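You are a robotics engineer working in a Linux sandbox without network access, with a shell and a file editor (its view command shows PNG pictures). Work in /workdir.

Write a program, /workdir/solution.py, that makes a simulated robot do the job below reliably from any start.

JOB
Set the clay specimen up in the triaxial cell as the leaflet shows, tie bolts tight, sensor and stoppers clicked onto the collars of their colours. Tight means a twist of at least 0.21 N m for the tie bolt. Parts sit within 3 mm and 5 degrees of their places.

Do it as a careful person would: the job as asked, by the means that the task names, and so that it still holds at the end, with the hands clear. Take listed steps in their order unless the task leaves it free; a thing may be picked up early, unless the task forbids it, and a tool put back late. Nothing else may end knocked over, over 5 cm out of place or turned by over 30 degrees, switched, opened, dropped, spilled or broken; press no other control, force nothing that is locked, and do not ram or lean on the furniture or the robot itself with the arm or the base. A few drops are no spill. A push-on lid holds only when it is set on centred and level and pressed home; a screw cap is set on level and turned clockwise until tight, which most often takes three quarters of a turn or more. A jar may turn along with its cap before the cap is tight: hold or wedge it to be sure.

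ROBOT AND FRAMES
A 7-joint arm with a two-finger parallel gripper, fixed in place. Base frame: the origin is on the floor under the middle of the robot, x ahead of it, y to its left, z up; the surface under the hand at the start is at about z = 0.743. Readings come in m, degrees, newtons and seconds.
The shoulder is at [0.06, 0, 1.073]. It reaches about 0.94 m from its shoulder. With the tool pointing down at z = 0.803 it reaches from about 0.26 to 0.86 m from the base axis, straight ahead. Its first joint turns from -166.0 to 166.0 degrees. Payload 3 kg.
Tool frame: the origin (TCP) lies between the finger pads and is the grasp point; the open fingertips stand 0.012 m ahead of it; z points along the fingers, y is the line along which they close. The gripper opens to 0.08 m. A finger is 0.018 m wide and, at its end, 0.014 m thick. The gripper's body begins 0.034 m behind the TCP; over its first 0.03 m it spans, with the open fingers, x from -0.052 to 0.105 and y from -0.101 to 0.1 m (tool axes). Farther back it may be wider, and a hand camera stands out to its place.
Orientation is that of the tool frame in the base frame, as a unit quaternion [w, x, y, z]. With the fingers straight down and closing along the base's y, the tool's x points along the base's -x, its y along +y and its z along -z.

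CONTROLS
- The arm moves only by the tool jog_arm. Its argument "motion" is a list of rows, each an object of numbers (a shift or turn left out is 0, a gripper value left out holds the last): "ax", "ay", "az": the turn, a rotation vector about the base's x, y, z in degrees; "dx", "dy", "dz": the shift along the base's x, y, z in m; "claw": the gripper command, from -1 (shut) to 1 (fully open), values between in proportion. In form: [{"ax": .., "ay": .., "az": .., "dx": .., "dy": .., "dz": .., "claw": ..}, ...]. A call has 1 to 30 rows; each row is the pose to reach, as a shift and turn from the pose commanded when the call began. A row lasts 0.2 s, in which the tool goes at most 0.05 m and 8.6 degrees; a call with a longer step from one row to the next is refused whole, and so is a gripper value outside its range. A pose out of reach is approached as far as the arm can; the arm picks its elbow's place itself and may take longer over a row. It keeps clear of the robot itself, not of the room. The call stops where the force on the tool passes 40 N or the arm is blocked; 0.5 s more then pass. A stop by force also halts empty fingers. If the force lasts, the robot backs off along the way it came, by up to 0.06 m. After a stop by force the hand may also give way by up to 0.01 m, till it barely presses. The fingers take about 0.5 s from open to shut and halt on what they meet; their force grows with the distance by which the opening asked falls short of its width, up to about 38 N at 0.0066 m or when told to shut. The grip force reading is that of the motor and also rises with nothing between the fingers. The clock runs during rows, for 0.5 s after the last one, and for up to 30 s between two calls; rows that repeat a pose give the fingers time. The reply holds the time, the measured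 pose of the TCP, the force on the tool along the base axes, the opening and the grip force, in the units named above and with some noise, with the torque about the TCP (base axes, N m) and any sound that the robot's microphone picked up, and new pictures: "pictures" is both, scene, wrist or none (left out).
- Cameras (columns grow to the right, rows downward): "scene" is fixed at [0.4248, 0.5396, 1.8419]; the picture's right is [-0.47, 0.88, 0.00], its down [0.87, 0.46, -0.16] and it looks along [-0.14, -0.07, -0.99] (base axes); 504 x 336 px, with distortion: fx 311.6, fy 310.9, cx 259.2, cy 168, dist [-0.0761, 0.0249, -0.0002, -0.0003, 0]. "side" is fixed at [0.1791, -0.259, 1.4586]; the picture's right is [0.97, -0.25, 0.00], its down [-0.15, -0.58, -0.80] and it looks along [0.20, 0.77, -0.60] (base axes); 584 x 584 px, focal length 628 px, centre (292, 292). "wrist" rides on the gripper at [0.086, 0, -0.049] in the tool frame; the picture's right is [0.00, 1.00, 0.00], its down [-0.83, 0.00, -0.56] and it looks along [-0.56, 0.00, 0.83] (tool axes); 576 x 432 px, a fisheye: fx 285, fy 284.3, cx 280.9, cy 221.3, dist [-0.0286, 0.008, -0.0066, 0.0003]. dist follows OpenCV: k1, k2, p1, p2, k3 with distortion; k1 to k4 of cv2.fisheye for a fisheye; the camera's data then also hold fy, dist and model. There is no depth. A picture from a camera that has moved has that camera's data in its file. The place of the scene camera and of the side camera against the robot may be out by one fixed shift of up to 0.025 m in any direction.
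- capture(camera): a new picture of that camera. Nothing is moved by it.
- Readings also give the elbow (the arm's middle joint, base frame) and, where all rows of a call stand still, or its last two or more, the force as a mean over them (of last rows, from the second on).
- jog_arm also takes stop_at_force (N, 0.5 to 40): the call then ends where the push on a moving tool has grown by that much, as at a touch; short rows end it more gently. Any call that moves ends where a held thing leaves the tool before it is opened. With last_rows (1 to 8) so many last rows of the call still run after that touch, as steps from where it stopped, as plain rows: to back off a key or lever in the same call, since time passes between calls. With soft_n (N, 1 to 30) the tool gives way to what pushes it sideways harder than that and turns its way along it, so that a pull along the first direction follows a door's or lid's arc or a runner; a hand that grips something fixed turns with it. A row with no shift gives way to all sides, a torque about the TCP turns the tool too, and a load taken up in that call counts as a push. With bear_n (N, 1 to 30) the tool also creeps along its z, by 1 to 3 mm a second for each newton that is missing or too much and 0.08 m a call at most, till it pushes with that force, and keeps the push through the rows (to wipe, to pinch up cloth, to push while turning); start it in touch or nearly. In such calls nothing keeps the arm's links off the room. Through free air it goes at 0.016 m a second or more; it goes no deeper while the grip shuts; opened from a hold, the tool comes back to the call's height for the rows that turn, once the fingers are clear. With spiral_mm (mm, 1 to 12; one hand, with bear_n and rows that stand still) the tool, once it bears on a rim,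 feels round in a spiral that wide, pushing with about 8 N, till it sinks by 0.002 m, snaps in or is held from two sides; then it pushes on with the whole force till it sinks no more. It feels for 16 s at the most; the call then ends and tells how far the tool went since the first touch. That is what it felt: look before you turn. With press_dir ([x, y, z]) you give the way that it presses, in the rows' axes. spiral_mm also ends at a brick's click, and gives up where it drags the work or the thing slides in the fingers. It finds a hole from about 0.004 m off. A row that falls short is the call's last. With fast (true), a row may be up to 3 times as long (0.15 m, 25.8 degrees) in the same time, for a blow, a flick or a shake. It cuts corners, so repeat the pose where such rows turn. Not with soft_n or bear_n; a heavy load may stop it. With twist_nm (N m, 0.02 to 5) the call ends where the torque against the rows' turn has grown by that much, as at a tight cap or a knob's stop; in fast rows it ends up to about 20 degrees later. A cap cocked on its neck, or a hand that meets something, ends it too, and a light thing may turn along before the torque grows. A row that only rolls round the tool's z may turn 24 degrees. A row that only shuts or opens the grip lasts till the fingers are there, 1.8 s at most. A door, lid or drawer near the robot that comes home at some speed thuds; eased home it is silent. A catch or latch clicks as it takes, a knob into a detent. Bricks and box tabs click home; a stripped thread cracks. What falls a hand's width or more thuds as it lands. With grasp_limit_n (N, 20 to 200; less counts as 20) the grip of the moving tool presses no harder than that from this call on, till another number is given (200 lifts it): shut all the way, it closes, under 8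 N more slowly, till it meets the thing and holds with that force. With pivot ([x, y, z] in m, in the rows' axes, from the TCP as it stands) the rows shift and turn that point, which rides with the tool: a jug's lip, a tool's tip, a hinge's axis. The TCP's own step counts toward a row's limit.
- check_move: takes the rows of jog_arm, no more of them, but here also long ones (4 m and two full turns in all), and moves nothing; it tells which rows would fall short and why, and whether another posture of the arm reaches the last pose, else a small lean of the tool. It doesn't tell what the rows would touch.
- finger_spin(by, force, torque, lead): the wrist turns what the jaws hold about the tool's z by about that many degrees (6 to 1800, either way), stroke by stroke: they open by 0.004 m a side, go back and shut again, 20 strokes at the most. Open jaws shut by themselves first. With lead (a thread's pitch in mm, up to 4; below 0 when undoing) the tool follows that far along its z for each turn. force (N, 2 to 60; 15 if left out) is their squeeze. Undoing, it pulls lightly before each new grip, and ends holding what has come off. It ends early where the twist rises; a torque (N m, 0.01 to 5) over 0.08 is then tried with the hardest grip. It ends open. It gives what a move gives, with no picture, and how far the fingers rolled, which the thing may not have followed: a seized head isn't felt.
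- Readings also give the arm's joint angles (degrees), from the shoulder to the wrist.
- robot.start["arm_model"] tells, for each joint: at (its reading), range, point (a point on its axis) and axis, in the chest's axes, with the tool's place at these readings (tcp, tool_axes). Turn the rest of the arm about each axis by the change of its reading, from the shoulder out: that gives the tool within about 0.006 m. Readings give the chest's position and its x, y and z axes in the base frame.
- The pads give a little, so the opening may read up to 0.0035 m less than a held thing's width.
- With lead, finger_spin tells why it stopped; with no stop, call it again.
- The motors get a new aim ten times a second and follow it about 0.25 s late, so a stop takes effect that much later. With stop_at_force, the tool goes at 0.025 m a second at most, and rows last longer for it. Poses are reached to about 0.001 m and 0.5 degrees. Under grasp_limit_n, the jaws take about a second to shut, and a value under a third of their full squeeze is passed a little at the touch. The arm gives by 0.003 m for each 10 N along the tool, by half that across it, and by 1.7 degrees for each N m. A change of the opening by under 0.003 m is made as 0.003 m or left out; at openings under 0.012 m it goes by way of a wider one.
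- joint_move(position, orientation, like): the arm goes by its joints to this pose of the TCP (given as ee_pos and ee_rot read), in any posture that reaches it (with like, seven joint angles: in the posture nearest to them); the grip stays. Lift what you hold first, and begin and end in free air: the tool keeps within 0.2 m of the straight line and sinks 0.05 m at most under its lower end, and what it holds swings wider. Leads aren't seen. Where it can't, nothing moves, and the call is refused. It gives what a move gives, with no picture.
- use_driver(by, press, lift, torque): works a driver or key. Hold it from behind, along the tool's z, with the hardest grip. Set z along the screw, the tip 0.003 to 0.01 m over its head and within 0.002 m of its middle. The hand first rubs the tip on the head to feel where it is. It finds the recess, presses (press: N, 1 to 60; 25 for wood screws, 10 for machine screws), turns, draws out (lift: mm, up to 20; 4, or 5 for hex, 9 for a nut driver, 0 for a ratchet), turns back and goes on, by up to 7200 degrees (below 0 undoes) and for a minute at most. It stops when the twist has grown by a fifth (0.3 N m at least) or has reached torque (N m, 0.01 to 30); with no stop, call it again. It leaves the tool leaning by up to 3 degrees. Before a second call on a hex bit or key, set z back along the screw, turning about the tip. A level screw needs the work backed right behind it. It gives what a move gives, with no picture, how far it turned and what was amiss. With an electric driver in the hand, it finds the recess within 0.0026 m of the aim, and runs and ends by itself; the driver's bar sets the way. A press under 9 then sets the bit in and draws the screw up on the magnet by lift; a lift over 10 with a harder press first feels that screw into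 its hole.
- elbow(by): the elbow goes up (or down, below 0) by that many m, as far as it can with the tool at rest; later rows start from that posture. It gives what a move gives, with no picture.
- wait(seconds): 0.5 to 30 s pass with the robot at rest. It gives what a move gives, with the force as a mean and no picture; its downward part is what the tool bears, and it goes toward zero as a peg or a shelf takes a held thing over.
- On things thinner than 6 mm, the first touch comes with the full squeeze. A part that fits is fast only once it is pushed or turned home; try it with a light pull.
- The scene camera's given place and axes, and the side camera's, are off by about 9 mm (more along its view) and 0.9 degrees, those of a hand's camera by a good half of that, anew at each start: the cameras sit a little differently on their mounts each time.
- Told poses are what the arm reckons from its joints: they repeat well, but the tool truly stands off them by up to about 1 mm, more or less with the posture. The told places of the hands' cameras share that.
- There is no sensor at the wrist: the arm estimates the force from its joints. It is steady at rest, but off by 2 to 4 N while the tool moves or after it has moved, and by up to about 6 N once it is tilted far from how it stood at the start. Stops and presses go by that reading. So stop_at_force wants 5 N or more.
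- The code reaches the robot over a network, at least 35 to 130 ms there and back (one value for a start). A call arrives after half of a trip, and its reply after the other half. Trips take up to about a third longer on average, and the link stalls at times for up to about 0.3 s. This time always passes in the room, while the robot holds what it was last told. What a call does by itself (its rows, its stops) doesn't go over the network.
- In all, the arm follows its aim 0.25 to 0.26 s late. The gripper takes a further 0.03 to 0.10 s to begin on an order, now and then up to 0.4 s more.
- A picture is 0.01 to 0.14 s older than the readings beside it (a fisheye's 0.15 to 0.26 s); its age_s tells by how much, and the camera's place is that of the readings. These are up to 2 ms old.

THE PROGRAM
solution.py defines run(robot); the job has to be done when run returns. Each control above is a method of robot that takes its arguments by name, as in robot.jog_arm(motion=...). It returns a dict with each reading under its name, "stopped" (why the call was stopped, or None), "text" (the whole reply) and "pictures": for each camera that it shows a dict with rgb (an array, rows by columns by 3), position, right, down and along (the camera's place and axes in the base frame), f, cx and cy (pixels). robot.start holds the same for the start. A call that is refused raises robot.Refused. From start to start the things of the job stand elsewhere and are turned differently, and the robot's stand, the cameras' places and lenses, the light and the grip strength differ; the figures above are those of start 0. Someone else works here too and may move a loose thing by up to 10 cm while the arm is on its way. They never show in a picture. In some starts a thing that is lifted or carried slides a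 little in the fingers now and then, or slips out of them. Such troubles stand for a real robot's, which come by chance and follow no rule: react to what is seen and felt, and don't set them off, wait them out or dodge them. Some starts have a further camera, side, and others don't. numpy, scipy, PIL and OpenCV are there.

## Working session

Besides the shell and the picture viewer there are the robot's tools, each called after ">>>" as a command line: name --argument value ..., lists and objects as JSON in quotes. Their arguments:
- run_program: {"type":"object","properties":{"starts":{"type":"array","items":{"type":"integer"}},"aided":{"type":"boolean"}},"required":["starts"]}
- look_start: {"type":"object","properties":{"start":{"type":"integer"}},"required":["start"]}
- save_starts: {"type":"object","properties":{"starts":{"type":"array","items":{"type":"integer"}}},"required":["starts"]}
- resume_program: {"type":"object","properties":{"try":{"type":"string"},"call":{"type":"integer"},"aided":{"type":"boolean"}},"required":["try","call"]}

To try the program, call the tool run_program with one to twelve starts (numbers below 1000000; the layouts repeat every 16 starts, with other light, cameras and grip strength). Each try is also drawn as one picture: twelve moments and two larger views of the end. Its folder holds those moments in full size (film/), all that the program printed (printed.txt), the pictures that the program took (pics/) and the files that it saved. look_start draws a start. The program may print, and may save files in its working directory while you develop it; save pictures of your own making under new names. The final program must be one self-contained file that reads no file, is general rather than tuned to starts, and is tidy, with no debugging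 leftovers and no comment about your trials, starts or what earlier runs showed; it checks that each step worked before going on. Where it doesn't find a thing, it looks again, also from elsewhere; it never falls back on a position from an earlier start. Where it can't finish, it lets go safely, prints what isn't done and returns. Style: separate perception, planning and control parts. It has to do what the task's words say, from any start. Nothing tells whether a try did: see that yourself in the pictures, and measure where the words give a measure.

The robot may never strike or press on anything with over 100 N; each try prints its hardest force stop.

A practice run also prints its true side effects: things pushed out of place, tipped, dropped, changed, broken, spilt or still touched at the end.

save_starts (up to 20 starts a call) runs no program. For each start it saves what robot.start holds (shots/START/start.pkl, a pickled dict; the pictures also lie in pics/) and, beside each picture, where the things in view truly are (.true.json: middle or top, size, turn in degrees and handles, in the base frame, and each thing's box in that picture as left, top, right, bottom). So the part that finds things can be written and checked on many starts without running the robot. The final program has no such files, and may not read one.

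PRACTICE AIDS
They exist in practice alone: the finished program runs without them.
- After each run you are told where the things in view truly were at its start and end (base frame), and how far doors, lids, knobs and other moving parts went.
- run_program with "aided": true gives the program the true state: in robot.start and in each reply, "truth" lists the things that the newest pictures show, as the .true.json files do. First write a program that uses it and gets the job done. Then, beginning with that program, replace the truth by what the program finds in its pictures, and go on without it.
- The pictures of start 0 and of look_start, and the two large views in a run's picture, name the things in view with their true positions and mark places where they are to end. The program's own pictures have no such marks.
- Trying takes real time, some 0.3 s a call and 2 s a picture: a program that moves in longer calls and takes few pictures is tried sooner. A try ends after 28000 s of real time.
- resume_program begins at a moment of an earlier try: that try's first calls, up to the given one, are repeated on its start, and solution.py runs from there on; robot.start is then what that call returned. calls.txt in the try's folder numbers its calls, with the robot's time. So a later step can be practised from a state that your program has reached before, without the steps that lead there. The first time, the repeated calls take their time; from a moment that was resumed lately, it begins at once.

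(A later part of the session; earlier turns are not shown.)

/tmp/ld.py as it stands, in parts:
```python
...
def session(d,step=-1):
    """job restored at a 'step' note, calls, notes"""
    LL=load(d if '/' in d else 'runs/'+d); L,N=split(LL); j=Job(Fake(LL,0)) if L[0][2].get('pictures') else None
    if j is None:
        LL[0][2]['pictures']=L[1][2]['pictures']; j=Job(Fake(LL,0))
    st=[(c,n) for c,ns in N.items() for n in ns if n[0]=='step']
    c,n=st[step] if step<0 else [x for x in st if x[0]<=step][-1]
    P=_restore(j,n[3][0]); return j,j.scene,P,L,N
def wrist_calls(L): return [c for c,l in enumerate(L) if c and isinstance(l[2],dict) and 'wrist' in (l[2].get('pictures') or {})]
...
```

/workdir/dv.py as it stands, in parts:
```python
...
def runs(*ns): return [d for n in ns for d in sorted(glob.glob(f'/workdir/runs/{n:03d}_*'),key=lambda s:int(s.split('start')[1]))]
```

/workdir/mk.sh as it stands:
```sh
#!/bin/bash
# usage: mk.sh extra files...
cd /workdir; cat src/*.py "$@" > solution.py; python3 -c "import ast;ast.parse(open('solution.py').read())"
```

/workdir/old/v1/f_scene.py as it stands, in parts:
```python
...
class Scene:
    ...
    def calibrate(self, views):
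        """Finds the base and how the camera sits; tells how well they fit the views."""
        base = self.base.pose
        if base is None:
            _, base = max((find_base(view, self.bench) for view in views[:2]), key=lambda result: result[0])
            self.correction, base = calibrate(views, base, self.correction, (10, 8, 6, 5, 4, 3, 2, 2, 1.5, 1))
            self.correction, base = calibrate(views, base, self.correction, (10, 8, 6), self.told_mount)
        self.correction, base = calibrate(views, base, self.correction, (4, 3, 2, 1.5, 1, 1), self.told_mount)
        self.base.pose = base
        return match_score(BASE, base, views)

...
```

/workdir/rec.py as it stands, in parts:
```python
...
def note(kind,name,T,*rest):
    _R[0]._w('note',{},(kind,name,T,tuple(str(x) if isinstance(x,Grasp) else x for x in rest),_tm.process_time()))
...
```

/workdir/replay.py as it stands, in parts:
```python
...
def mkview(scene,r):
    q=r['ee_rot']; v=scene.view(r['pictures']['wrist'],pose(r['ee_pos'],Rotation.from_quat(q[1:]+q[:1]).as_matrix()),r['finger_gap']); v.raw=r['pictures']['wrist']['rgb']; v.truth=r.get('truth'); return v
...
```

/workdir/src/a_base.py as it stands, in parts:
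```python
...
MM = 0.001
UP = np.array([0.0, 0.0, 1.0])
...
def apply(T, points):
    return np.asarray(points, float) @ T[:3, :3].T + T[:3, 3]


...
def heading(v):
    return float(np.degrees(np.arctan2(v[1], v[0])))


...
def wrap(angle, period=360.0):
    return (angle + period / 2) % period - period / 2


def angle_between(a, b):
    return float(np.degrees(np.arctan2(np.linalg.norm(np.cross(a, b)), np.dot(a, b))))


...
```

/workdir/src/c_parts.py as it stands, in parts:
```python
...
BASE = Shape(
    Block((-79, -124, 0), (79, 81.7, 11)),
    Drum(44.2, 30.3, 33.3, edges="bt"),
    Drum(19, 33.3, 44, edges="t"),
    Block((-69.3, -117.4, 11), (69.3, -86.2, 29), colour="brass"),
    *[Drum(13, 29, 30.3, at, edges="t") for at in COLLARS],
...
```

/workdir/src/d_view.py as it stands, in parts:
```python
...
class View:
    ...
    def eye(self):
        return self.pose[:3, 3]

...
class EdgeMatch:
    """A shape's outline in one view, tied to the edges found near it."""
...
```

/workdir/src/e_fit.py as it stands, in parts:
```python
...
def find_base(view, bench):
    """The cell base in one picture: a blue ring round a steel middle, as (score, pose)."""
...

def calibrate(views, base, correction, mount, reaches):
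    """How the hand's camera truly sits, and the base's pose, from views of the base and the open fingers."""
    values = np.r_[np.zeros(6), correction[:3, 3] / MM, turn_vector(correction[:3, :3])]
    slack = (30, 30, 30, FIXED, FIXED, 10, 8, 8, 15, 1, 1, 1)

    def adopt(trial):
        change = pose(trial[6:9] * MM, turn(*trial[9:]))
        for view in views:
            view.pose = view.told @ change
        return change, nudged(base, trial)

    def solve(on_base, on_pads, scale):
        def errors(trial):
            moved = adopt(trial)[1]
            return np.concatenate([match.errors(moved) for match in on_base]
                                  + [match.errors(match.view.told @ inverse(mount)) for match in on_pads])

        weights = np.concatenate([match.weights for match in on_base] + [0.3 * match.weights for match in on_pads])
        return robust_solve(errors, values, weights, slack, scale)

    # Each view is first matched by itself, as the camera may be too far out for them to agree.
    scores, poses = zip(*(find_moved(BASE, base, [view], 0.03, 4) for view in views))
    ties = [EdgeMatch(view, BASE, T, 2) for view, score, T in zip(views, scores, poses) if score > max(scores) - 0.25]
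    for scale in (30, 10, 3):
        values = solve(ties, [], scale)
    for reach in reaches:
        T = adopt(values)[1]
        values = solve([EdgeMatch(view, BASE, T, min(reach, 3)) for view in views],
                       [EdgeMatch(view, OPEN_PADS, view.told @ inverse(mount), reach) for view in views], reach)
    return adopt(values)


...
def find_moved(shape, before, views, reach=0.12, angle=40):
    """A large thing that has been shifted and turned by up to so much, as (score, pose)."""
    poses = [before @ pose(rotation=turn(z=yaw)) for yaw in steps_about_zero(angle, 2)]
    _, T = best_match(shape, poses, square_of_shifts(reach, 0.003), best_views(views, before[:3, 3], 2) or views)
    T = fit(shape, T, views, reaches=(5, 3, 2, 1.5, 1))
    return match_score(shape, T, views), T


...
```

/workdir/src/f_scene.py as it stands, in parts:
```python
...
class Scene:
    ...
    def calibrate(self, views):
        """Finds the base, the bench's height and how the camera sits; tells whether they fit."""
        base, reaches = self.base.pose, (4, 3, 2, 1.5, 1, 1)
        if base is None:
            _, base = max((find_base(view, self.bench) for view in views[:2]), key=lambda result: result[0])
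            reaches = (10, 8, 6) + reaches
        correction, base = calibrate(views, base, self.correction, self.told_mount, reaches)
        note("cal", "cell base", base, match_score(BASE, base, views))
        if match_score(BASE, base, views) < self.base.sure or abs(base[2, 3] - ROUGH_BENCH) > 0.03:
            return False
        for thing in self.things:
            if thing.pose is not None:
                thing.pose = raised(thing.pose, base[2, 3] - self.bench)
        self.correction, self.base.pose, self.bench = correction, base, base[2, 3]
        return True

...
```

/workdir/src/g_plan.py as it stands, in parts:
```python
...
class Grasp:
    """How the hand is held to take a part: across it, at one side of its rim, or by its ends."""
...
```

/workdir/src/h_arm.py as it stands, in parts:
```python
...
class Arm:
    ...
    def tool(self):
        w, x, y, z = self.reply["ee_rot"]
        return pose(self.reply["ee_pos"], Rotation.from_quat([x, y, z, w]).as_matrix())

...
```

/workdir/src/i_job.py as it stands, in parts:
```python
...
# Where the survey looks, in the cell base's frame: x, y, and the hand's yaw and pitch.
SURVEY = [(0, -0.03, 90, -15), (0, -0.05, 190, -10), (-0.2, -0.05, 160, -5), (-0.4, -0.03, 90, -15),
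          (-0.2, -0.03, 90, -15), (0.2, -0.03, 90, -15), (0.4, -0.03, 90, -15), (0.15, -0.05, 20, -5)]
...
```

```bash
cd /workdir && python3 rep.py 18:1 | awk '$1>=55' | grep -v 'watch.* 0\.[4-9]' | head -40; python3 rep.py 18:6 | awk '$1>=62' | grep -v 'watch.* 0\.[4-9]' | head -16;  python3 rep.py 18:2 cal setback seat confirm gap down | head -40
```

```text
== /workdir/runs/018_start1
55 t132 c57 watch cell wall  0.388
55 t132 c57 watch top platen  0.227
55 t132 c58 cal cell base err [ 0.7  0.2 15.1] tilt 0.0/0 yaw -0.3 0.843
55 t132 c58 step set the lower porous disc in 
57 t139 c60 pick lower porous disc  Grasp(yaw=330, pitch=10, side=0, by_ends=False) [-16.  49.  -2.  93.  -2.  29.  15.]
60 t142 c61 confirm lower porous disc err [-2.2  1.2 15.2] tilt 0.0/0 0.941
62 t149 c61 confirm lower porous disc err [-2.2  1.3 15.1] tilt 0.0/0 0.904
64 t151 c61 gap lower porous disc  0 27
66 t155 c61 setback set the lower porous disc in  the lower porous disc had left its place
66 t155 c61 step set the lower porous disc in 
73 t168 c62 likeliest lower porous disc err [ 42.  164.    3.7] tilt 0.0/0 0.346 0.313 moved [ 52.4 123.    0. ] 0.0
73 t168 c62 search lower porous disc err [ 42.  164.    3.7] tilt 0.0/0 0.346
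89 t197 c66 likeliest lower porous disc err [ 58.1 291.5   3.7] tilt 0.0/0 0.324 0.274 moved [143.8 102.6  -0. ] 0.0
95 t213 c67 likeliest lower porous disc err [ 58.1 291.6   3.7] tilt 0.0/0 0.24 0.191 moved [-40.2  16.5  10.5] 0.0
95 t213 c67 search lower porous disc err [ 58.1 291.6   3.7] tilt 0.0/0 0.24
95 t213 c69 likeliest lower porous disc err [-70.3 307.7   3.7] tilt 0.0/0 0.295 0.177 moved [  -6.8 -224.    10.5] 0.0
101 t227 c70 likeliest lower porous disc err [-67.3 304.6   3.7] tilt 0.0/0 0.359 0.262 moved [ 35.5 -10.6   0. ] 0.0
101 t227 c70 search lower porous disc err [-67.3 304.6   3.7] tilt 0.0/0 0.359
101 t227 c70 setback set the lower porous disc in  the lower porous disc was not found
101 t227 c70 step set the lower porous disc in 
107 t239 c72 likeliest lower porous disc err [-81.1 189.3   3.7] tilt 0.0/0 0.323 0.313 moved [-136.1 -102.2    0. ] 0.0
107 t239 c72 search lower porous disc err [-81.1 189.3   3.7] tilt 0.0/0 0.323
123 t270 c75 likeliest lower porous disc err [-2.6 -0.2  3.7] tilt 0.0/0 0.35 0 None
129 t285 c76 likeliest lower porous disc err [-22.3 -31.5   3.7] tilt 0.0/0 0.249 0.244 moved [-15.1 -35.4  -0. ] 0.0
129 t285 c76 search lower porous disc err [-22.3 -31.5   3.7] tilt 0.0/0 0.249
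== /workdir/runs/018_start6
63 t149 c62 cal cell base err [ 2.2 -0.4 23.9] tilt 0.0/0 yaw -0.5 0.838
63 t149 c62 step set the lower porous disc in 
66 t159 c64 pick blue stopper  Grasp(yaw=401.6417030379847, pitch=0, side=0, by_ends=True) [-34.  38.  -0. 109.   0.  33. -76.]
69 t163 c65 confirm blue stopper err [ 1.2  0.8 23.7] tilt 90.0/90 0.699
71 t167 c65 confirm blue stopper err [ 1.1  0.7 23.7] tilt 90.0/90 0.77
73 t170 c65 gap blue stopper  0 17.6
75 t173 c65 setback set the lower porous disc in  the blue stopper had left its place
75 t173 c65 step set the lower porous disc in 
84 t186 c67 likeliest blue stopper err [ 2.   0.7 23.8] tilt 90.0/90 0.595 0.178 moved [  16.1 -135.6  -10.5] 147.1
84 t186 c67 search blue stopper err [ 2.   0.7 23.8] tilt 90.0/90 0.595
87 t195 c69 pick blue stopper  Grasp(yaw=403.18584253169274, pitch=0, side=0, by_ends=True) [-34.  38.  -0. 109.   0.  33. -77.]
90 t199 c69 confirm blue stopper err [ 1.2  0.9 23.7] tilt 90.0/90 0.711
92 t203 c69 confirm blue stopper err [ 1.1  0.7 23.6] tilt 90.0/90 0.76
94 t206 c69 gap blue stopper  0 16.5
96 t209 c69 setback set the lower porous disc in  the blue stopper had left its place
== /workdir/runs/018_start2
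19 t30 c6 cal cell base err [1.5 0.5 0.2] tilt 0.0/0 yaw -0.0 0.777
19 t30 c20 confirm lower porous disc err [0.8 0.  0.4] tilt 0.0/0 0.945
19 t30 c20 confirm upper porous disc err [ 0.9 -0.3  0.4] tilt 0.0/0 0.938
19 t30 c20 confirm tie bolt 1 err [ 0.1 -0.2  0.2] tilt 1.4/1 0.83
19 t30 c20 confirm tie bolt 2 err [0.2 0.1 0.2] tilt 1.3/1 0.826
19 t30 c20 confirm tie bolt 3 err [0.3 0.1 0.2] tilt 1.3/1 0.845
64 t147 c58 cal cell base err [  1.4   0.3 -26.8] tilt 0.0/0 yaw 0.1 0.84
64 t147 c58 setback find the parts  the cell base could not be measured
75 t167 c60 cal cell base err [  1.3   0.1 -35. ] tilt 0.0/0 yaw 0.2 0.843
75 t167 c60 setback find the parts  the cell base could not be measured
86 t187 c63 cal cell base err [ 1.3  0.3 10.3] tilt 0.0/0 yaw 0.0 0.837
91 t197 c65 confirm lower porous disc err [-1.2 -0.2 10.5] tilt 0.0/0 0.946
93 t203 c65 confirm lower porous disc err [-1.4 -0.7 10.3] tilt 0.0/0 0.885
95 t206 c65 gap lower porous disc  0 17.7
97 t210 c65 setback set the lower porous disc in  the lower porous disc had left its place
133 t283 c74 setback set the lower porous disc in  the lower porous disc was not found
168 t356 c84 setback set the lower porous disc in  the lower porous disc was not found
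206 t441 c97 confirm lower porous disc err [ 9.9 -4.3 -1. ] tilt 0.0/0 0.747
208 t446 c97 confirm lower porous disc err [ 8.  -1.2 -1. ] tilt 0.0/0 0.28
210 t448 c97 gap lower porous disc  0.0369 23.3
223 t466 c99 down lower porous disc  [-0.1  0.1 -2.1] [0. 0. 0.] [-0.4, -1.0, -0.3]
231 t482 c100 seat lower porous disc err [ 1.  -0.1  9.9] tilt 0.5/0 0.883 [ 1.  -6.8  0.4] 0.517
231 t482 c100 setback set the lower porous disc in  the lower porous disc does not sit right
236 t489 c102 confirm lower porous disc err [0.8 0.5 9.9] tilt 0.5/0 0.778
238 t492 c102 confirm lower porous disc err [0.9 0.4 9.9] tilt 0.5/0 0.84
240 t495 c102 gap lower porous disc  0 18.2
242 t497 c102 setback set the lower porous disc in  the lower porous disc had left its place
254 t518 c104 confirm lower porous disc err [-33. 111.  -1.] tilt 0.0/0 0.507
256 t521 c104 confirm lower porous disc err [-31.3 108.1  -1. ] tilt 0.0/0 0.439
258 t524 c104 gap lower porous disc  0 15.9
260 t527 c104 setback set the lower porous disc in  the lower porous disc had left its place
298 t605 c114 setback set the lower porous disc in  the lower porous disc was not found
332 t676 c124 setback set the lower porous disc in  the lower porous disc was not foundTraceback (most recent call last):
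  File "/workdir/rep.py", line 38, in <module>
    if len(a)==1 or d.split('start')[1] in a[1].split(','): print('==',d); report(d,sys.argv[2:])
                                                                           ~~~~~~^^^^^^^^^^^^^^^^
  File "/workdir/rep.py", line 31, in report
    if isinstance(x,np.ndarray) and x.shape==(4,4): o.append('moved %s %.1f'%(((T[:3,3]-x[:3,3])/MM).round(1),angle_between(T[:3,2],x[:3,2])))
                                                                                ~^^^^^^
TypeError: 'NoneType' object is not subscriptable
```

```bash
cd /workdir && cat > /tmp/c2.py <<'E'
exec(open('/tmp/ld.py').read())
for d in runs(16,17):
    j,S,P,L,N=session(d,0)
    c0=[c for c,ns in N.items() for n in ns if n[0]=='cal']
    if not c0: continue
    wc=[c for c in wrist_calls(L) if c<=c0[0]]
    views=[mkview(S,L[c][2]) for c in wc]
    tr=[x for c in wc for x in L[c][2]['truth'] if x['name']=='cell base'][0]
    def e(T): return ((apply(T,[0,-.021,.023])-tr['centre'])/MM).round(1), round(wrap(heading(T[:3,0])-tr['yaw']),1)
    _, base = max((find_base(view, S.bench) for view in views[:2]), key=lambda result: result[0])
    C,T=calibrate(views,base,np.eye(4),S.told_mount,())
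    print(d[-11:],e(T),[round(angle_between(v.tool[:3,2],-UP)) for v in views])
E
python3 /tmp/c2.py
```

```text
/016_start3 (array([-0.5, -0.2,  0.2]), 0.5) [15, 10, 5, 5, 15, 15, 15, 5]
/016_start7 (array([ 0.6,  0.6, -1. ]), -0.4) [15, 10, 5, 5, 15, 15, 15, 5]
/016_start8 (array([-0.6,  1.4,  0.1]), -0.4) [15, 10, 5, 5, 15, 15, 15, 5]
/016_start9 (array([1.5, 0.3, 0.9]), -0.5) [15, 10, 5, 5, 15, 15, 15, 5]
016_start11 (array([-0. ,  2. ,  3.3]), 0.6) [15, 10, 5, 5, 15, 15, 15, 5]
016_start13 (array([-0.1,  0. ,  0.4]), -0.3) [15, 10, 5, 5, 15, 15, 15, 5]
016_start23 (array([1.6, 0. , 0.1]), -0.4) [15, 10, 5, 5, 15, 15, 15, 5]
/017_start0 (array([ 0. , -0.4,  1. ]), -0.2) [15, 10, 5, 5, 15, 15, 15, 5]
/017_start1 (array([0.7, 0.4, 1.7]), -0.4) [15, 10, 5, 5, 15, 15, 15, 5]
/017_start2 (array([1.7, 0.5, 0.3]), -0.0) [15, 10, 5, 5, 15, 15, 15, 5]
/017_start3 (array([-0.7, -0. , -1. ]), 0.5) [15, 10, 5, 5, 15, 15, 15, 5]
/017_start4 (array([-0.4,  0.5,  4.3]), 0.4) [15, 10, 5, 5, 5, 15, 15, 5]
/017_start5 (array([0. , 1.8, 1.9]), -0.0) [15, 10, 5, 5, 15, 15, 15, 5]
/017_start6 (array([ 2.7, -0.2,  2.7]), -0.4) [15, 10, 5, 5, 15, 15, 15, 5]
/017_start7 (array([0.7, 0.8, 0.9]), -0.4) [15, 10, 5, 5, 15, 15, 15, 5]
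/017_start8 (array([-0.4,  1.4,  0. ]), -0.4) [15, 10, 5, 5, 15, 15, 15, 5]
/017_start9 (array([1.5, 0.2, 1.9]), -0.5) [15, 10, 5, 5, 15, 15, 15, 5]
017_start10 (array([-0. , -0.7,  1.6]), -0.5) [15, 10, 5, 5, 15, 15, 15, 5]
017_start11 (array([-0.2,  1.9,  2.4]), 0.6) [15, 10, 5, 5, 15, 15, 15, 5]
```

```bash
cd /workdir && python3 - <<'E'
s=open('src/e_fit.py').read()
s=s.replace("def calibrate(views, base, correction, mount, reaches):","def calibrate(views, base, correction, mount, afresh):")
a=s.index("    # Each view is first matched"); b=s.index("        T = adopt(values)[1]")
s=s[:a]+'''    if afresh:  # the camera may be too far out for the views to agree, so each is first matched by itself
        scores, poses = zip(*(find_moved(BASE, base, [view], 0.03, 4) for view in views))
        ties = [EdgeMatch(view, BASE, T, 2) for view, score, T in zip(views, scores, poses)
                if score > max(scores) - 0.25]
        for scale in (30, 10, 3):
            values = solve(ties, [], scale)
    for reach in (10, 8, 6) * afresh + (4, 3, 2, 1.5, 1, 1):
'''+s[b:]
open('src/e_fit.py','w').write(s)
s=open('src/f_scene.py').read()
a=s.index('        base, reaches = self.base.pose'); b=s.index('        note("cal"')
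s=s[:a]+'''        base = self.base.pose
        if base is None:
            _, base = max((find_base(view, self.bench) for view in views[:2]), key=lambda result: result[0])
        correction, base = calibrate(views, base, self.correction, self.told_mount, self.base.pose is None)
'''+s[b:]
open('src/f_scene.py','w').write(s)
s=open('src/i_job.py').read()
s=s.replace("[(0, -0.03, 90, -15), (0, -0.05, 190, -10),","[(0, -0.03, 90, -22), (0, -0.05, 190, -3),")
open('src/i_job.py','w').write(s)
s=open('rep.py').read()
s=s.replace("if isinstance(x,np.ndarray) and x.shape==(4,4): o.append","if isinstance(x,np.ndarray) and x.shape==(4,4) and T is None: pass\n            elif isinstance(x,np.ndarray) and x.shape==(4,4): o.append")
open('rep.py','w').write(s)
E
cat > /tmp/c2.py <<'E'
exec(open('/tmp/ld.py').read())
for d in runs(18)+runs(17)[:5]:
    j,S,P,L,N=session(d,0)
    c0=[c for c,ns in N.items() for n in ns if n[0]=='cal']
    if len(c0)<2: continue
    wc=[c for c in wrist_calls(L) if c<=c0[0]]
    views=[mkview(S,L[c][2]) for c in wc]
    tr=[x for c in wc for x in L[c][2]['truth'] if x['name']=='cell base'][0]
    def e(T): return ((apply(T,[0,-.021,.023])-tr['centre'])/MM).round(1), round(wrap(heading(T[:3,0])-tr['yaw']),1)
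    S.calibrate(views); a=e(S.base.pose)
    views=[mkview(S,L[c][2]) for c in [c for c in wrist_calls(L) if c<=c0[1]][-5:]]
    S.calibrate(views); print(d[-10:],a,e(S.base.pose))
E
python3 /tmp/c2.py;  python3 rep.py 18:1 | awk '$1>=140' | grep -v 'watch.* 0\.[4-9]' | tail -28 | cut -c1-170
```

```text
018_start1 (array([ 0.5,  0.5, -0.6]), -0.4) (array([ 0.7,  0.2, -0.3]), -0.2)
018_start2 (array([1.5, 0.5, 0.3]), -0.0) (array([1.3, 0.3, 0.3]), 0.2)
018_start6 (array([ 2.6, -0.2,  0.4]), -0.5) (array([ 2.2, -0.4,  1.2]), -0.5)
017_start0 (array([-0.1, -0.4, -0.6]), -0.3) (array([-0.1, -0.4, -0.4]), -0.3)
017_start1 (array([ 0.6,  0.4, -0.6]), -0.4) (array([ 0.8,  0.3, -0.1]), -0.3)
017_start3 (array([-0.9,  0. ,  0.3]), 0.5) (array([-0.4, -0. ,  0.4]), 0.3)
017_start4 (array([-0.1,  0.1,  0.4]), 0.3) (array([0. , 0.2, 1.2]), 0.3)
== /workdir/runs/018_start1
145 t318 c82 likeliest lower porous disc err [ 8.6 -1.9  3.7] tilt 0.0/0 0.576 0.341 moved [25.2 71.6  0. ] 0.0
151 t330 c83 likeliest lower porous disc err [ 6.8 -1.3  3.7] tilt 0.0/0 0.761 0.278 moved [-7.5 37.6  0. ] 0.0
151 t330 c83 search lower porous disc err [ 6.8 -1.3  3.7] tilt 0.0/0 0.761
151 t330 c87 pick lower porous disc  Grasp(yaw=330, pitch=0, side=0, by_ends=False) [-17.  55.  -0.  79.   0.  46.  13.]
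155 t340 c87 confirm lower porous disc err [11.  -7.6  3.7] tilt 0.0/0 0.724
157 t344 c87 confirm lower porous disc err [ 9.5 -9.2  3.7] tilt 0.0/0 0.41
159 t346 c87 gap lower porous disc  0.0342 35.3
161 t348 c88 in hand lower porous disc err [12.9 -6.7  3.1] tilt 10.8/0 0.739 moved [ 1.  -0.2 -0. ] 10.9 0.928 moved [ 13.3  -7.2 -11.3] 10.3
161 t348 c88 setback set the lower porous disc in  there is no place to put the lower porous disc down
161 t348 c88 step set the lower porous disc in 
162 t349 c88 in hand lower porous disc err [ 0.   0.1 14.4] tilt 0.5/0 0.927 moved [-0.  0.  0.] 0.1 0.927 moved [ 0.1 -0.  -0.1] 0.1
162 t349 c88 setback set the lower porous disc in  there is no place to put the lower porous disc down
162 t349 c88 step set the lower porous disc in 
163 t350 c88 in hand lower porous disc err [ 0.   0.1 14.4] tilt 0.5/0 0.923 moved [-0.  0.  0.] 0.0 0.923 moved [ 0.1 -0.  -0.1] 0.1
163 t350 c88 setback set the lower porous disc in  there is no place to put the lower porous disc down
163 t350 c88 step set the lower porous disc in 
164 t352 c89 in hand lower porous disc err [ 0.   0.2 14.4] tilt 0.5/0 0.927 moved [-0.  0.  0.] 0.1 0.927 moved [ 0. -0. -0.] 0.0
164 t352 c89 setback set the lower porous disc in  there is no place to put the lower porous disc down
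164 t352 c89 step set the lower porous disc in 
165 t353 c89 in hand lower porous disc err [ 0.   0.2 14.5] tilt 0.5/0 0.924 moved [-0. -0.  0.] 0.0 0.924 moved [ 0. -0. -0.] 0.0
165 t353 c89 setback set the lower porous disc in  there is no place to put the lower porous disc down
```

```bash
cd /workdir && ./mk.sh rec.py
```

```text
(no output)
```

>>> run_program --starts '[2,1,6]' --aided true

```text
start 2: the program ran to its end; ended at 543 s after 302 calls; force stops 0; side effects: none; picture: runs/019_start2/film.png
truly, at the start (base frame, m): porous disc middle [0.672, 0.273, 0.756], turned 8.0 degrees; clay specimen middle [0.393, 0.783, 0.769], turned -135.0 degrees; porous disc middle [0.682, 0.199, 0.756], turned 8.0 degrees; top platen middle [0.375, 0.533, 0.739], turned -112.0 degrees; cell wall middle [0.46, 0.64, 0.796], turned -129.0 degrees; cell head middle [0.254, 0.734, 0.752], turned 23.0 degrees; loading piston middle [0.723, 0.062, 0.786], turned 116.0 degrees; steel ball middle [0.691, 0.129, 0.764], turned 8.0 degrees; tie bolt middle [0.74, 0.257, 0.829], turned 8.0 degrees; tie bolt middle [0.748, 0.197, 0.829], turned 8.0 degrees; tie bolt middle [0.756, 0.138, 0.829], turned 8.0 degrees; blue stopper middle [0.477, 0.31, 0.742], turned -85.0 degrees; pressure sensor middle [0.536, 0.346, 0.742], turned -151.0 degrees; red stopper middle [0.534, 0.188, 0.742], turned 43.0 degrees
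truly, at the end (base frame, m): porous disc middle [0.577, 0.502, 0.779], turned 153.0 degrees; clay specimen middle [0.578, 0.502, 0.821], turned -163.0 degrees; porous disc middle [0.578, 0.502, 0.862], turned -131.0 degrees; top platen middle [0.577, 0.502, 0.873], turned 54.0 degrees; cell wall middle [0.577, 0.502, 0.827], turned -152.0 degrees; cell head middle [0.57, 0.506, 0.909], turned 63.0 degrees; loading piston middle [0.723, 0.062, 0.786], turned 116.0 degrees; steel ball middle [0.691, 0.129, 0.764], turned 8.0 degrees; tie bolt middle [0.341, 0.733, 0.741], turned 83.0 degrees; tie bolt middle [0.748, 0.197, 0.829], turned 8.0 degrees; tie bolt middle [0.756, 0.138, 0.829], turned 8.0 degrees; blue stopper middle [0.477, 0.31, 0.742], turned -85.0 degrees; pressure sensor middle [0.536, 0.346, 0.742], turned -151.0 degrees; red stopper middle [0.534, 0.188, 0.742], turned 43.0 degrees; cell base middle [0.56, 0.49, 0.754], turned -57.0 degrees
Setback while trying to set the top platen in: the top platen had left its place.
Setback while trying to set the tie bolt 1 in: joint_move was refused: it found no way there; nothing moved.
Setback while trying to set the tie bolt 1 in: joint_move was refused: it found no way there; nothing moved.
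Setback while trying to set the tie bolt 1 in: joint_move was refused: it found no way there; nothing moved.
Setback while trying to set the tie bolt 1 in: joint_move was refused: it found no way there; nothing moved.
Setback while trying to set the tie bolt 1 in: joint_move was refused: it found no way there; nothing moved.
Setback while trying to set the tie bolt 1 in: joint_move was refused: it found no way there; nothing moved.
Setback while trying to set the tie bolt 1 in: joint_move was refused: it found no way there; nothing moved.
Setback while trying to set the tie bolt 1 in: joint_move was refused: it found no way there; nothing moved.
Gave up: 8 tries to set the tie bolt 1 in failed.
Not done: set the tie bolt 1 in; set the tie bolt 2 in; set the tie bolt 3 in; tighten tie bolt 1 to 0.25 N m; tighten tie bolt 2 to 0.25 N m; tighten tie bolt 3 to 0.25 N m; tighten tie bolt 1 to 0.38 N m; tighten tie bolt 2 to 0.38 N m; tighten tie bolt 3 to 0.38 N m; set the loading piston in; set the steel ball in; set the blue stopper in; set the pressure sensor in; set the red stopper in.
real 431 cpu 104

start 1: the program ran to its end; ended at 619 s after 338 calls; force stops 0; side effects: none; picture: runs/019_start1/film.png
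truly, at the start (base frame, m): porous disc middle [0.746, -0.217, 0.757], turned -11.0 degrees; clay specimen middle [0.599, 0.224, 0.77], turned 172.0 degrees; porous disc middle [0.732, -0.29, 0.757], turned -11.0 degrees; top platen middle [0.844, 0.339, 0.74], turned -160.0 degrees; cell wall middle [0.784, 0.209, 0.797], turned 156.0 degrees; cell head middle [0.64, 0.355, 0.753], turned 91.0 degrees; loading piston middle [0.513, -0.183, 0.777], turned 55.0 degrees; steel ball middle [0.718, -0.359, 0.764], turned -11.0 degrees; tie bolt middle [0.805, -0.254, 0.83], turned -11.0 degrees; tie bolt middle [0.794, -0.313, 0.83], turned -11.0 degrees; tie bolt middle [0.782, -0.372, 0.83], turned -11.0 degrees; blue stopper middle [0.54, -0.006, 0.743], turned 63.0 degrees; pressure sensor middle [0.496, -0.266, 0.743], turned 0.0 degrees; red stopper middle [0.661, -0.172, 0.743], turned 151.0 degrees
truly, at the end (base frame, m): porous disc middle [0.735, 0.022, 0.78], turned 23.0 degrees; clay specimen middle [0.735, 0.022, 0.821], turned -166.0 degrees; porous disc middle [0.734, 0.023, 0.863], turned -158.0 degrees; top platen middle [0.844, 0.339, 0.74], turned -160.0 degrees; cell wall middle [0.6, 0.219, 0.797], turned 160.0 degrees; cell head middle [0.64, 0.355, 0.753], turned 91.0 degrees; loading piston middle [0.513, -0.183, 0.777], turned 55.0 degrees; steel ball middle [0.718, -0.359, 0.764], turned -11.0 degrees; tie bolt middle [0.805, -0.254, 0.83], turned -11.0 degrees; tie bolt middle [0.794, -0.313, 0.83], turned -11.0 degrees; tie bolt middle [0.782, -0.372, 0.83], turned -11.0 degrees; blue stopper middle [0.54, -0.006, 0.743], turned 63.0 degrees; pressure sensor middle [0.496, -0.266, 0.743], turned 0.0 degrees; red stopper middle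 [0.661, -0.172, 0.743], turned 151.0 degrees; cell base middle [0.713, 0.025, 0.755], turned -97.0 degrees
Gave up: 8 tries to set the top platen in failed.
Not done: set the top platen in; set the cell wall in; set the cell head in; set the tie bolt 1 in; set the tie bolt 2 in; set the tie bolt 3 in; tighten tie bolt 1 to 0.25 N m; tighten tie bolt 2 to 0.25 N m; tighten tie bolt 3 to 0.25 N m; tighten tie bolt 1 to 0.38 N m; tighten tie bolt 2 to 0.38 N m; tighten tie bolt 3 to 0.38 N m; set the loading piston in; set the steel ball in; set the blue stopper in; set the pressure sensor in; set the red stopper in.
real 525 cpu 151

start 6: the program ran to its end; ended at 1140 s after 456 calls; force stops 0; side effects: none; picture: runs/019_start6/film.png
truly, at the start (base frame, m): porous disc middle [0.506, -0.443, 0.774], turned -33.0 degrees; clay specimen middle [0.412, -0.317, 0.787], turned 30.0 degrees; porous disc middle [0.465, -0.506, 0.774], turned -33.0 degrees; top platen middle [0.743, 0.106, 0.757], turned -164.0 degrees; cell wall middle [0.925, 0.02, 0.814], turned 49.0 degrees; cell head middle [0.72, -0.064, 0.77], turned -92.0 degrees; loading piston middle [0.38, -0.382, 0.793], turned -47.0 degrees; steel ball middle [0.426, -0.565, 0.781], turned -33.0 degrees; tie bolt middle [0.546, -0.5, 0.847], turned -33.0 degrees; tie bolt middle [0.513, -0.55, 0.847], turned -33.0 degrees; tie bolt middle [0.481, -0.6, 0.847], turned -33.0 degrees; blue stopper middle [0.576, -0.351, 0.76], turned -49.0 degrees; pressure sensor middle [0.438, -0.196, 0.76], turned 24.0 degrees; red stopper middle [0.49, -0.132, 0.76], turned 19.0 degrees
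truly, at the end (base frame, m): porous disc middle [0.641, -0.251, 0.797], turned -3.0 degrees; clay specimen middle [0.64, -0.251, 0.838], turned 86.0 degrees; porous disc middle [0.641, -0.251, 0.879], turned 149.0 degrees; top platen middle [0.64, -0.251, 0.89], turned 163.0 degrees; cell wall middle [0.639, -0.25, 0.845], turned 2.0 degrees; cell head middle [0.649, -0.256, 0.927], turned -123.0 degrees; loading piston middle [0.38, -0.382, 0.793], turned -47.0 degrees; steel ball middle [0.426, -0.565, 0.781], turned -33.0 degrees; tie bolt middle [0.692, -0.283, 0.863], turned -150.0 degrees; tie bolt middle [0.513, -0.55, 0.847], turned -33.0 degrees; tie bolt middle [0.481, -0.6, 0.847], turned -33.0 degrees; blue stopper middle [0.572, -0.039, 0.76], turned 111.0 degrees; pressure sensor middle [0.438, -0.196, 0.76], turned 24.0 degrees; red stopper middle [0.49, -0.132, 0.76], turned 19.0 degrees; cell base middle [0.621, -0.238, 0.772], turned -122.0 degrees
Setback while trying to set the tie bolt 1 in: the tie bolt 1 does not sit right.
Setback while trying to set the tie bolt 1 in: the tie bolt 1 was not found.
Setback while trying to set the tie bolt 1 in: the tie bolt 1 was not found.
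Setback while trying to set the tie bolt 1 in: the tie bolt 1 was not found.
Setback while trying to set the tie bolt 1 in: the tie bolt 1 was not found.
Setback while trying to set the tie bolt 1 in: the hand has no room at the tie bolt 1.
Setback while trying to set the tie bolt 1 in: the hand has no room at the tie bolt 1.
Setback while trying to set the tie bolt 1 in: the hand has no room at the tie bolt 1.
Gave up: 8 tries to set the tie bolt 1 in failed.
Not done: set the tie bolt 1 in; set the tie bolt 2 in; set the tie bolt 3 in; tighten tie bolt 1 to 0.25 N m; tighten tie bolt 2 to 0.25 N m; tighten tie bolt 3 to 0.25 N m; tighten tie bolt 1 to 0.38 N m; tighten tie bolt 2 to 0.38 N m; tighten tie bolt 3 to 0.38 N m; set the loading piston in; set the steel ball in; set the blue stopper in; set the pressure sensor in; set the red stopper in.
real 1396 cpu 818
```

```bash
cd /workdir && cat > r.sh <<'E'
#!/bin/bash
# r.sh RUN:start from to [filters]
r=$1; a=$2; b=$3; shift 3
python3 /workdir/rep.py $r "$@" | awk -v a=$a -v b=$b '$1>=a && $1<=b' | grep -v 'watch.* 0\.[3-9]' | sed -e 's/ c[0-9]* / /; s/Grasp(//; s/, side=0//; s/, by_ends=False)//; s/porous //; s/  */ /g; s/\[ /[/g; s/\([0-9]\)\.\([] ]\)/\1\2/g' | cut -c1-${W:-160}
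E
chmod +x r.sh; ./r.sh 19:2 60 300 | grep -v ' base \|step' | head -90
```

```text
67 t156 pick lower disc yaw=345, pitch=0 [24 47 0 96 -0 37 39]
70 t160 confirm lower disc err [0.5 -0.2 0.7] tilt 0.0/0 0.964
72 t167 confirm lower disc err [-0.5 -0 0.6] tilt 0.0/0 0.835
74 t169 gap lower disc 0.0367 23.3
76 t171 in hand lower disc err [-0.4 -0.5 0.7] tilt 0.6/0 0.837 moved [0 0 -0] 0.4 0.844 moved [-0.9 0.3 0.7] 0.7
76 t171 set lower disc [44 52 -0 82 -0 46 -87]
81 t181 in hand lower disc err [0.9 -0.4 0.1] tilt 0.7/0 0.67 moved [-0 -0.1 -0 ] 0.4 0.674 moved [0.4 -0.6 0.5] 0.7
82 t182 in hand lower disc err [0.9 -0.5 0.1] tilt 0.8/1 0.672 moved [-0 0 -0] 0.1 0.67 moved [0.4 -0.6 0.6] 0.8
84 t184 in hand lower disc err [0.9 -0.9 0.2] tilt 0.5/1 0.835 moved [0 -0 -0] 0.2 0.843 moved [0.5 -0.7 0.6] 0.6
86 t186 in hand lower disc err [1.2 -0.8 -0 ] tilt 0.2/0 0.832 moved [0 0 -0] 0.1 0.842 moved [0.4 -0.6 0.5] 0.5
88 t189 down lower disc [-0.3 -0 0.7] [0 0 0] [-0.1, -0.3, 4.5]
95 t204 seat lower disc err [0.9 0.1 -0 ] tilt 0.3/0 0.913 [-0.7 0.1 0.3] 0.293
97 t209 pick clay specimen yaw=75, pitch=20 [66 73 2 48 2 39 -11]
100 t214 confirm clay specimen err [1 0.3 0.3] tilt 0.0/0 0.962
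102 t219 confirm clay specimen err [1 0.4 0 ] tilt 0.0/0 0.934
104 t222 gap clay specimen 0.0376 18.3
106 t224 in hand clay specimen err [0.5 1.2 -0.2] tilt 1.4/0 0.964 moved [0.2 0.1 -0 ] 1.2 0.969 moved [-0.1 -0.1 0.1] 0.1
106 t224 set clay specimen [42 40 2 103 2 16 -6]
111 t231 in hand clay specimen err [1.1 0.6 -0.1] tilt 2.3/1 0.909 moved [0.6 0.5 0 ] 2.1 0.919 moved [0.6 0.6 -0.4] 1.8
112 t232 in hand clay specimen err [1.1 0.5 -0.2] tilt 2.3/1 0.911 moved [-0 -0 0] 0.0 0.92 moved [0.6 0.5 -0.4] 1.8
114 t234 in hand clay specimen err [0.9 -0.3 -0.7] tilt 0.2/1 0.901 moved [-0 -0 0] 0.2 0.898 moved [0.7 0.6 -0.5] 1.7
116 t236 in hand clay specimen err [0.9 0.5 -0.2] tilt 0.9/1 0.907 moved [-0.4 -0.3 0.2] 1.1 0.901 moved [0.2 0.1 -0.1] 0.2
118 t240 down clay specimen [0.2 0.7 0.7] [0 0 0] [-1.2, 0.0, 1.1]
125 t252 seat clay specimen err [0.8 -0 -1 ] tilt 0.1/0 0.876 [0.1 -0 0.2] 0.232
127 t257 pick upper disc yaw=0, pitch=10 [21 42 -3 109 -3 20 22]
130 t261 confirm upper disc err [0.7 -0.4 0.7] tilt 0.0/0 0.946
132 t268 confirm upper disc err [0.5 -0.2 0.6] tilt 0.0/0 0.873
134 t270 gap upper disc 0.0365 23.2
136 t272 in hand upper disc err [0.5 -0.2 -0.4] tilt 0.5/0 0.808 moved [-0.2 0.1 -0 ] 0.5 0.814 moved [1.6 0 -0.7] 0.9
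136 t272 set upper disc [44 51 0 68 0 71 -176]
141 t285 in hand upper disc err [-0.1 -0.8 -0.1] tilt 0.9/0 0.666 moved [-0.2 0.2 0 ] 0.6 0.663 moved [-1.2 -0.7 -0.6] 0.7
142 t286 in hand upper disc err [-0.1 -0.7 -0.1] tilt 1.1/0 0.662 moved [0 0.1 -0 ] 0.2 0.662 moved [-1 -0.5 -0.5] 0.6
144 t288 in hand upper disc err [0.9 0.3 0.1] tilt 0.8/1 0.674 moved [0.4 0.1 -0.1] 1.0 0.722 moved [-1.7 -1.4 -1.2] 1.8
146 t290 in hand upper disc err [0.6 0 -0.3] tilt 0.3/1 0.682 moved [0.1 0 0 ] 0.1 0.716 moved [-1.1 -0.8 -0.8] 1.2
148 t293 down upper disc [-0.3 0.1 0.6] [0 0 0] [-0.1, 0.0, 3.7]
155 t309 seat upper disc err [0.4 -0.6 -0.1] tilt 0.4/0 0.783 [-0.2 -0.6 1 ] 0.359
158 t315 pick top platen yaw=30, pitch=0 [59 43 0 109 0 29 29]
161 t319 confirm top platen err [52.7 -68.1 0.5] tilt 0.0/0 0.0108
161 t319 setback set the top platen in the top platen had left its place
168 t332 likeliest top platen err [1 -0.4 0.5] tilt 0.0/0 0.876 0.29 moved [-125.7 104.7 -10.5] 0.0
168 t332 search top platen err [1 -0.4 0.5] tilt 0.0/0 0.876
170 t335 pick top platen yaw=15, pitch=0 [66 47 0 99 -0 34 51]
173 t340 confirm top platen err [0.5 0.2 0.5] tilt 0.0/0 0.931
175 t343 confirm top platen err [0.6 0.2 0.4] tilt 0.0/0 0.924
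177 t346 gap top platen 0.0374 23
179 t347 in hand top platen err [0.2 -0.3 -0.2] tilt 0.6/0 0.889 moved [-0.5 -0.1 -0 ] 0.7 0.889 moved [-0.1 -0 0.1] 0.0
179 t347 set top platen [44 43 0 83 0 55 -139]
184 t358 in hand top platen err [1.3 0.1 -0.4] tilt 0.7/1 0.888 moved [0.1 0 0 ] 0.4 0.888 moved [0.1 -0 0 ] 0.0
185 t359 in hand top platen err [1.3 0.1 -0.4] tilt 0.8/1 0.888 moved [-0 0 -0] 0.1 0.889 moved [0.1 -0 0 ] 0.0
187 t361 in hand top platen err [0.5 -0.5 -0.6] tilt 0.1/1 0.856 moved [0.1 -0 0 ] 0.1 0.855 moved [-0 0 -0] 0.0
189 t363 in hand top platen err [0.6 -0.8 0.1] tilt 0.2/1 0.866 moved [0 -0 0] 0.1 0.866 moved [-0 -0 -0] 0.0
191 t366 down top platen [0.2 -0.6 0.8] [0 0 0] [0.8, -1.5, 1.9]
198 t381 seat top platen err [1 -0.3 -0.6] tilt 1.1/0 0.893 [-0.6 -0.3 0.3] 1.05
200 t386 pick cell wall yaw=60, pitch=0, side=1 [62 52 0 71 -0 57 2]
203 t390 confirm cell wall err [0.3 0.1 0.3] tilt 0.0/0 0.378
205 t394 confirm cell wall err [0.4 0 0.2] tilt 0.0/0 0.459
207 t397 gap cell wall 0.0053 23.3
209 t398 in hand cell wall err [0.3 -0.2 -0.3] tilt 0.3/1 0.42 moved [0.5 2.4 -0.1] 0.3 0.462 moved [-1 -0.9 8 ] 2.8
209 t398 set cell wall [48 45 -0 80 -0 56 14]
214 t406 in hand cell wall err [0.2 -0.3 0.4] tilt 0.3/0 0.283 moved [0.2 -0.2 -0.1] 0.1 0.309 moved [0 -0.1 0.9] 0.2
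215 t408 in hand cell wall err [0.3 -0.3 0.3] tilt 0.2/0 0.282 moved [0 -0.1 -0.1] 0.0 0.304 moved [0 -0 0.7] 0.2
217 t410 in hand cell wall err [0.7 -0.4 -0.7] tilt 0.2/1 0.282 moved [0 -0 -0.1] 0.0 0.275 moved [6.1 4.2 14.2] 6.6
219 t413 in hand cell wall err [0.9 -0.4 -0.3] tilt 0.2/1 0.299 moved [0.1 -0.1 -0.1] 0.1 0.307 moved [0.1 -0 0.5] 0.1
222 t422 down cell wall [-0.5 0.3 0.1] [0 0 0] [0.7, 0.9, 1.1]
229 t434 seat cell wall err [1.3 0.3 -0.6] tilt 0.4/0 0.358 [-0.6 0.2 -0.1] 0.383
231 t439 pick cell head yaw=75, pitch=0 [75 61 0 69 -0 50 -0]
234 t443 confirm cell head err [1 -0.6 0.3] tilt 0.0/0 yaw 0.6 0.906
236 t447 confirm cell head err [0.8 -0.5 0.3] tilt 0.0/0 yaw 0.7 0.865
238 t449 gap cell head 0.0335 23.3
240 t451 in hand cell head err [-0.2 -0.5 0.2] tilt 0.1/0 yaw -0.2 0.894 moved [-0.1 0.1 0 ] 0.1 0.893 moved [-0 -0 -0] 0.0
240 t451 set cell head [44 40 0 83 0 58 -70]
244 t458 in hand cell head err [0.2 -0.8 -0.6] tilt 0.1/0 yaw -0.1 0.842 moved [0 0 0] 0.1 0.842 moved [0 0 -0] 0.0
245 t460 in hand cell head err [0.3 -0.8 -0.6] tilt 0.1/0 yaw -0.1 0.842 moved [0 -0 0] 0.0 0.842 moved [0 -0 -0] 0.0
247 t462 in hand cell head err [1.2 -0.8 0.2] tilt 0.3/0 yaw 0.4 0.832 moved [-0 -0 -0] 0.0 0.832 moved [0 -0 0] 0.0
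249 t465 in hand cell head err [1.1 -0.6 -0.4] tilt 0.1/0 yaw 0.4 0.837 moved [0 -0 0] 0.0 0.837 moved [-0 0 0] 0.0
251 t469 down cell head [-0.2 -0.4 1 ] [0 0 0] [-0.8, -0.5, -2.9]
258 t483 seat cell head err [0.5 -0.1 0.1] tilt 0.2/0 yaw 0.4 0.842 [-0.2 -0.2 0.6] 0.29
260 t488 pick tie bolt 1 yaw=60, pitch=-10 [22 48 0 68 -7 72 -35]
263 t492 confirm tie bolt 1 err [1.1 0.7 0.5] tilt 0.8/1 0.839
265 t495 confirm tie bolt 1 err [1.8 2 0.5] tilt 1.3/1 0.805
267 t498 gap tie bolt 1 0.0272 23.5
269 t501 in hand tie bolt 1 err [4.9 5 -0.2] tilt 4.1/2 0.382 moved [3 8.3 0.2] 3.0 0.697 moved [-53.3 -89.3 -48.2] 40.6
269 t501 set tie bolt 1 [32 52 0 70 62 67 66]
271 REFUSED joint_move it found no way there; nothing moved
271 t504 setback set the tie bolt 1 in joint_move was refused: it found no way there; nothing moved
272 t505 in hand tie bolt 1 err [28.9 46.3 22.3] tilt 43.5/2 0.703 moved [-1.2 -2.1 -2.3] 1.1 0.695 moved [8.1 14.1 12.4] 6.8
272 t505 set tie bolt 1 [33 51 -0 70 61 67 67]
273 REFUSED joint_move it found no way there; nothing moved
273 t505 setback set the tie bolt 1 in joint_move was refused: it found no way there; nothing moved
274 t506 in hand tie bolt 1 err [28.4 45.4 21.6] tilt 42.7/2 0.686 moved [-1 -1.7 -1.5] 0.8 0.656 moved [-10.3 -17.9 -26.6] 10.9
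```

```bash
cd /workdir && ./r.sh 19:1 155 340 pick park set setback seat step | head -30; ./r.sh 19:6 60 100 pick park down gap;  ./r.sh 19:6 270 330 | head -24; cat pics.py
```

```text
164 t314 step set the top platen in 
168 t327 pick cell wall yaw=15, pitch=0, side=1 [27 26 0 119 0 36 12]
177 t339 park cell wall [0.6 0.22 0.73] [18 24 -0 121 -0 35 -177]
189 t359 step set the top platen in 
193 t375 pick cell wall yaw=15, pitch=0, side=1 [27 26 0 119 0 36 12]
202 t387 park cell wall [0.6 0.22 0.73] [18 24 -0 121 -0 34 -178]
214 t407 step set the top platen in 
218 t422 pick cell wall yaw=15, pitch=0, side=1 [27 26 0 119 0 36 12]
227 t434 park cell wall [0.6 0.22 0.73] [23 19 -0 130 -0 31 -82]
238 t451 step set the top platen in 
242 t464 pick cell wall yaw=15, pitch=0, side=1 [27 26 0 119 0 36 12]
251 t476 park cell wall [0.6 0.22 0.73] [27 22 -0 124 -0 34 -18]
262 t492 step set the top platen in 
266 t504 pick cell wall yaw=15, pitch=0, side=1 [27 26 0 119 0 36 12]
275 t516 park cell wall [0.6 0.22 0.73] [25 20 -0 128 -0 33 -50]
286 t532 step set the top platen in 
290 t544 pick cell wall yaw=15, pitch=0, side=1 [27 26 0 119 0 36 12]
299 t557 park cell wall [0.6 0.22 0.73] [27 22 -0 124 -0 34 -18]
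310 t572 step set the top platen in 
314 t584 pick cell wall yaw=15, pitch=0, side=1 [27 26 0 119 0 36 12]
323 t596 park cell wall [0.6 0.22 0.73] [25 20 -0 128 -0 32 -50]
64 t157 pick blue stopper yaw=401.4402061349676, pitch=0, by_ends=True) [-34 41 -0 108 0 31 -76]
71 t167 gap blue stopper 0.0379 24.3
73 t169 park blue stopper [0.56 -0.05 0.76] [-5 29 -0 132 -0 19 64]
85 t189 down blue stopper [0.1 0.8 -0.5] [0 0 0] [-1.4, -0.8, -0.2]
91 t200 pick lower disc yaw=315, pitch=0 [-45 39 -0 108 0 33 0]
98 t215 gap lower disc 0.0363 24.2
271 t495 confirm tie bolt 1 err [1.6 -1.6 0.9] tilt 1.1/1 0.827
273 t498 confirm tie bolt 1 err [1.4 -1.5 0.9] tilt 1.1/1 0.824
275 t500 gap tie bolt 1 0.0273 24
277 t503 in hand tie bolt 1 err [2.5 3 0.8] tilt 2.1/1 0.635 moved [0 9 0.1] 2.6 0.644 moved [30.9 125.1 -48.9] 48.3
277 t503 set tie bolt 1 [-24 33 0 88 0 60 -159]
281 t514 in hand tie bolt 1 err [-0.3 1.3 0.8] tilt 1.7/2 0.655 moved [-3.7 4.9 0.1] 1.7 0.673 moved [0.5 -0.5 1.9] 0.6
282 t515 in hand tie bolt 1 err [-0.3 1.4 0.8] tilt 1.7/2 0.64 moved [0.1 0.2 -0 ] 0.1 0.646 moved [84.3 -84.6 -51.6] 45.9
284 t518 in hand tie bolt 1 err [2.8 -1.5 0.9] tilt 2.6/0 0.567 moved [6 -5.6 0.1] 2.5 0.654 moved [88.8 -89.2 -48.7] 48.0
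286 t520 in hand tie bolt 1 err [0.5 1.5 1 ] tilt 2.3/3 0.664 moved [-5.9 5.5 0.2] 2.4 0.67 moved [0.4 -0.5 1.7] 0.5
289 t531 down tie bolt 1 [-0.5 0.7 -0 ] [0 0 0] [-4.8, 1.9, 1.5]
296 t547 base cell base err [3.1 -0.1 0.9] tilt 0.0/0 yaw -0.5 0.862 moved [0.7 0.3 -0 ] 0.0
296 t547 seat tie bolt 1 err [-4.4 -3.9 1.1] tilt 0.5/0 0 [-7.2 -4.4 0.2] 0.507
296 t547 setback set the tie bolt 1 in the tie bolt 1 does not sit right
296 t547 step set the tie bolt 1 in 
302 t557 likeliest tie bolt 1 err [16.6 20.3 -14.6] tilt 0.0/0 0.213 0.173 moved [-142.1 -110.7 7.1] 86.4
302 t557 search tie bolt 1 err [16.6 20.3 -14.6] tilt 0.0/0 0.213
320 t601 likeliest tie bolt 1 err [128.8 104.4 -104.3] tilt 86.4/0 0.343 0.286 moved [185 151.1 -7.1] 86.4
327 t644 likeliest tie bolt 1 err [169.9 164.7 -14.6] tilt 0.0/0 0.0692 0.0354 moved [-22 -40.7 10.5] 0.0
327 t644 search tie bolt 1 err [169.9 164.7 -14.6] tilt 0.0/0 0.0692
327 t644 likeliest tie bolt 1 err [49.6 -22 -104.3] tilt 86.4/0 0.383 0.194 moved [99.1 30.2 -7.1] 86.4
import sys
from dv import *
a=sys.argv[1].split(':'); d=[d for d in runs(int(a[0])) if len(a)==1 or d.endswith('start'+a[1])][0]
L=[l for l in load(d) if l[0]!='note']; ims=[]
for n in map(int,sys.argv[2:]):
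    while not (isinstance(L[n][2],dict) and L[n][2].get('pictures')): n-=1
    im=np.ascontiguousarray(list(L[n][2]['pictures'].values())[-1]['rgb'][::-1,::-1]); cv2.putText(im,str(n),(10,30),0,0.8,(255,255,0),2); ims.append(im)
sheet(ims,3 if len(ims)!=4 else 2,'a')
```

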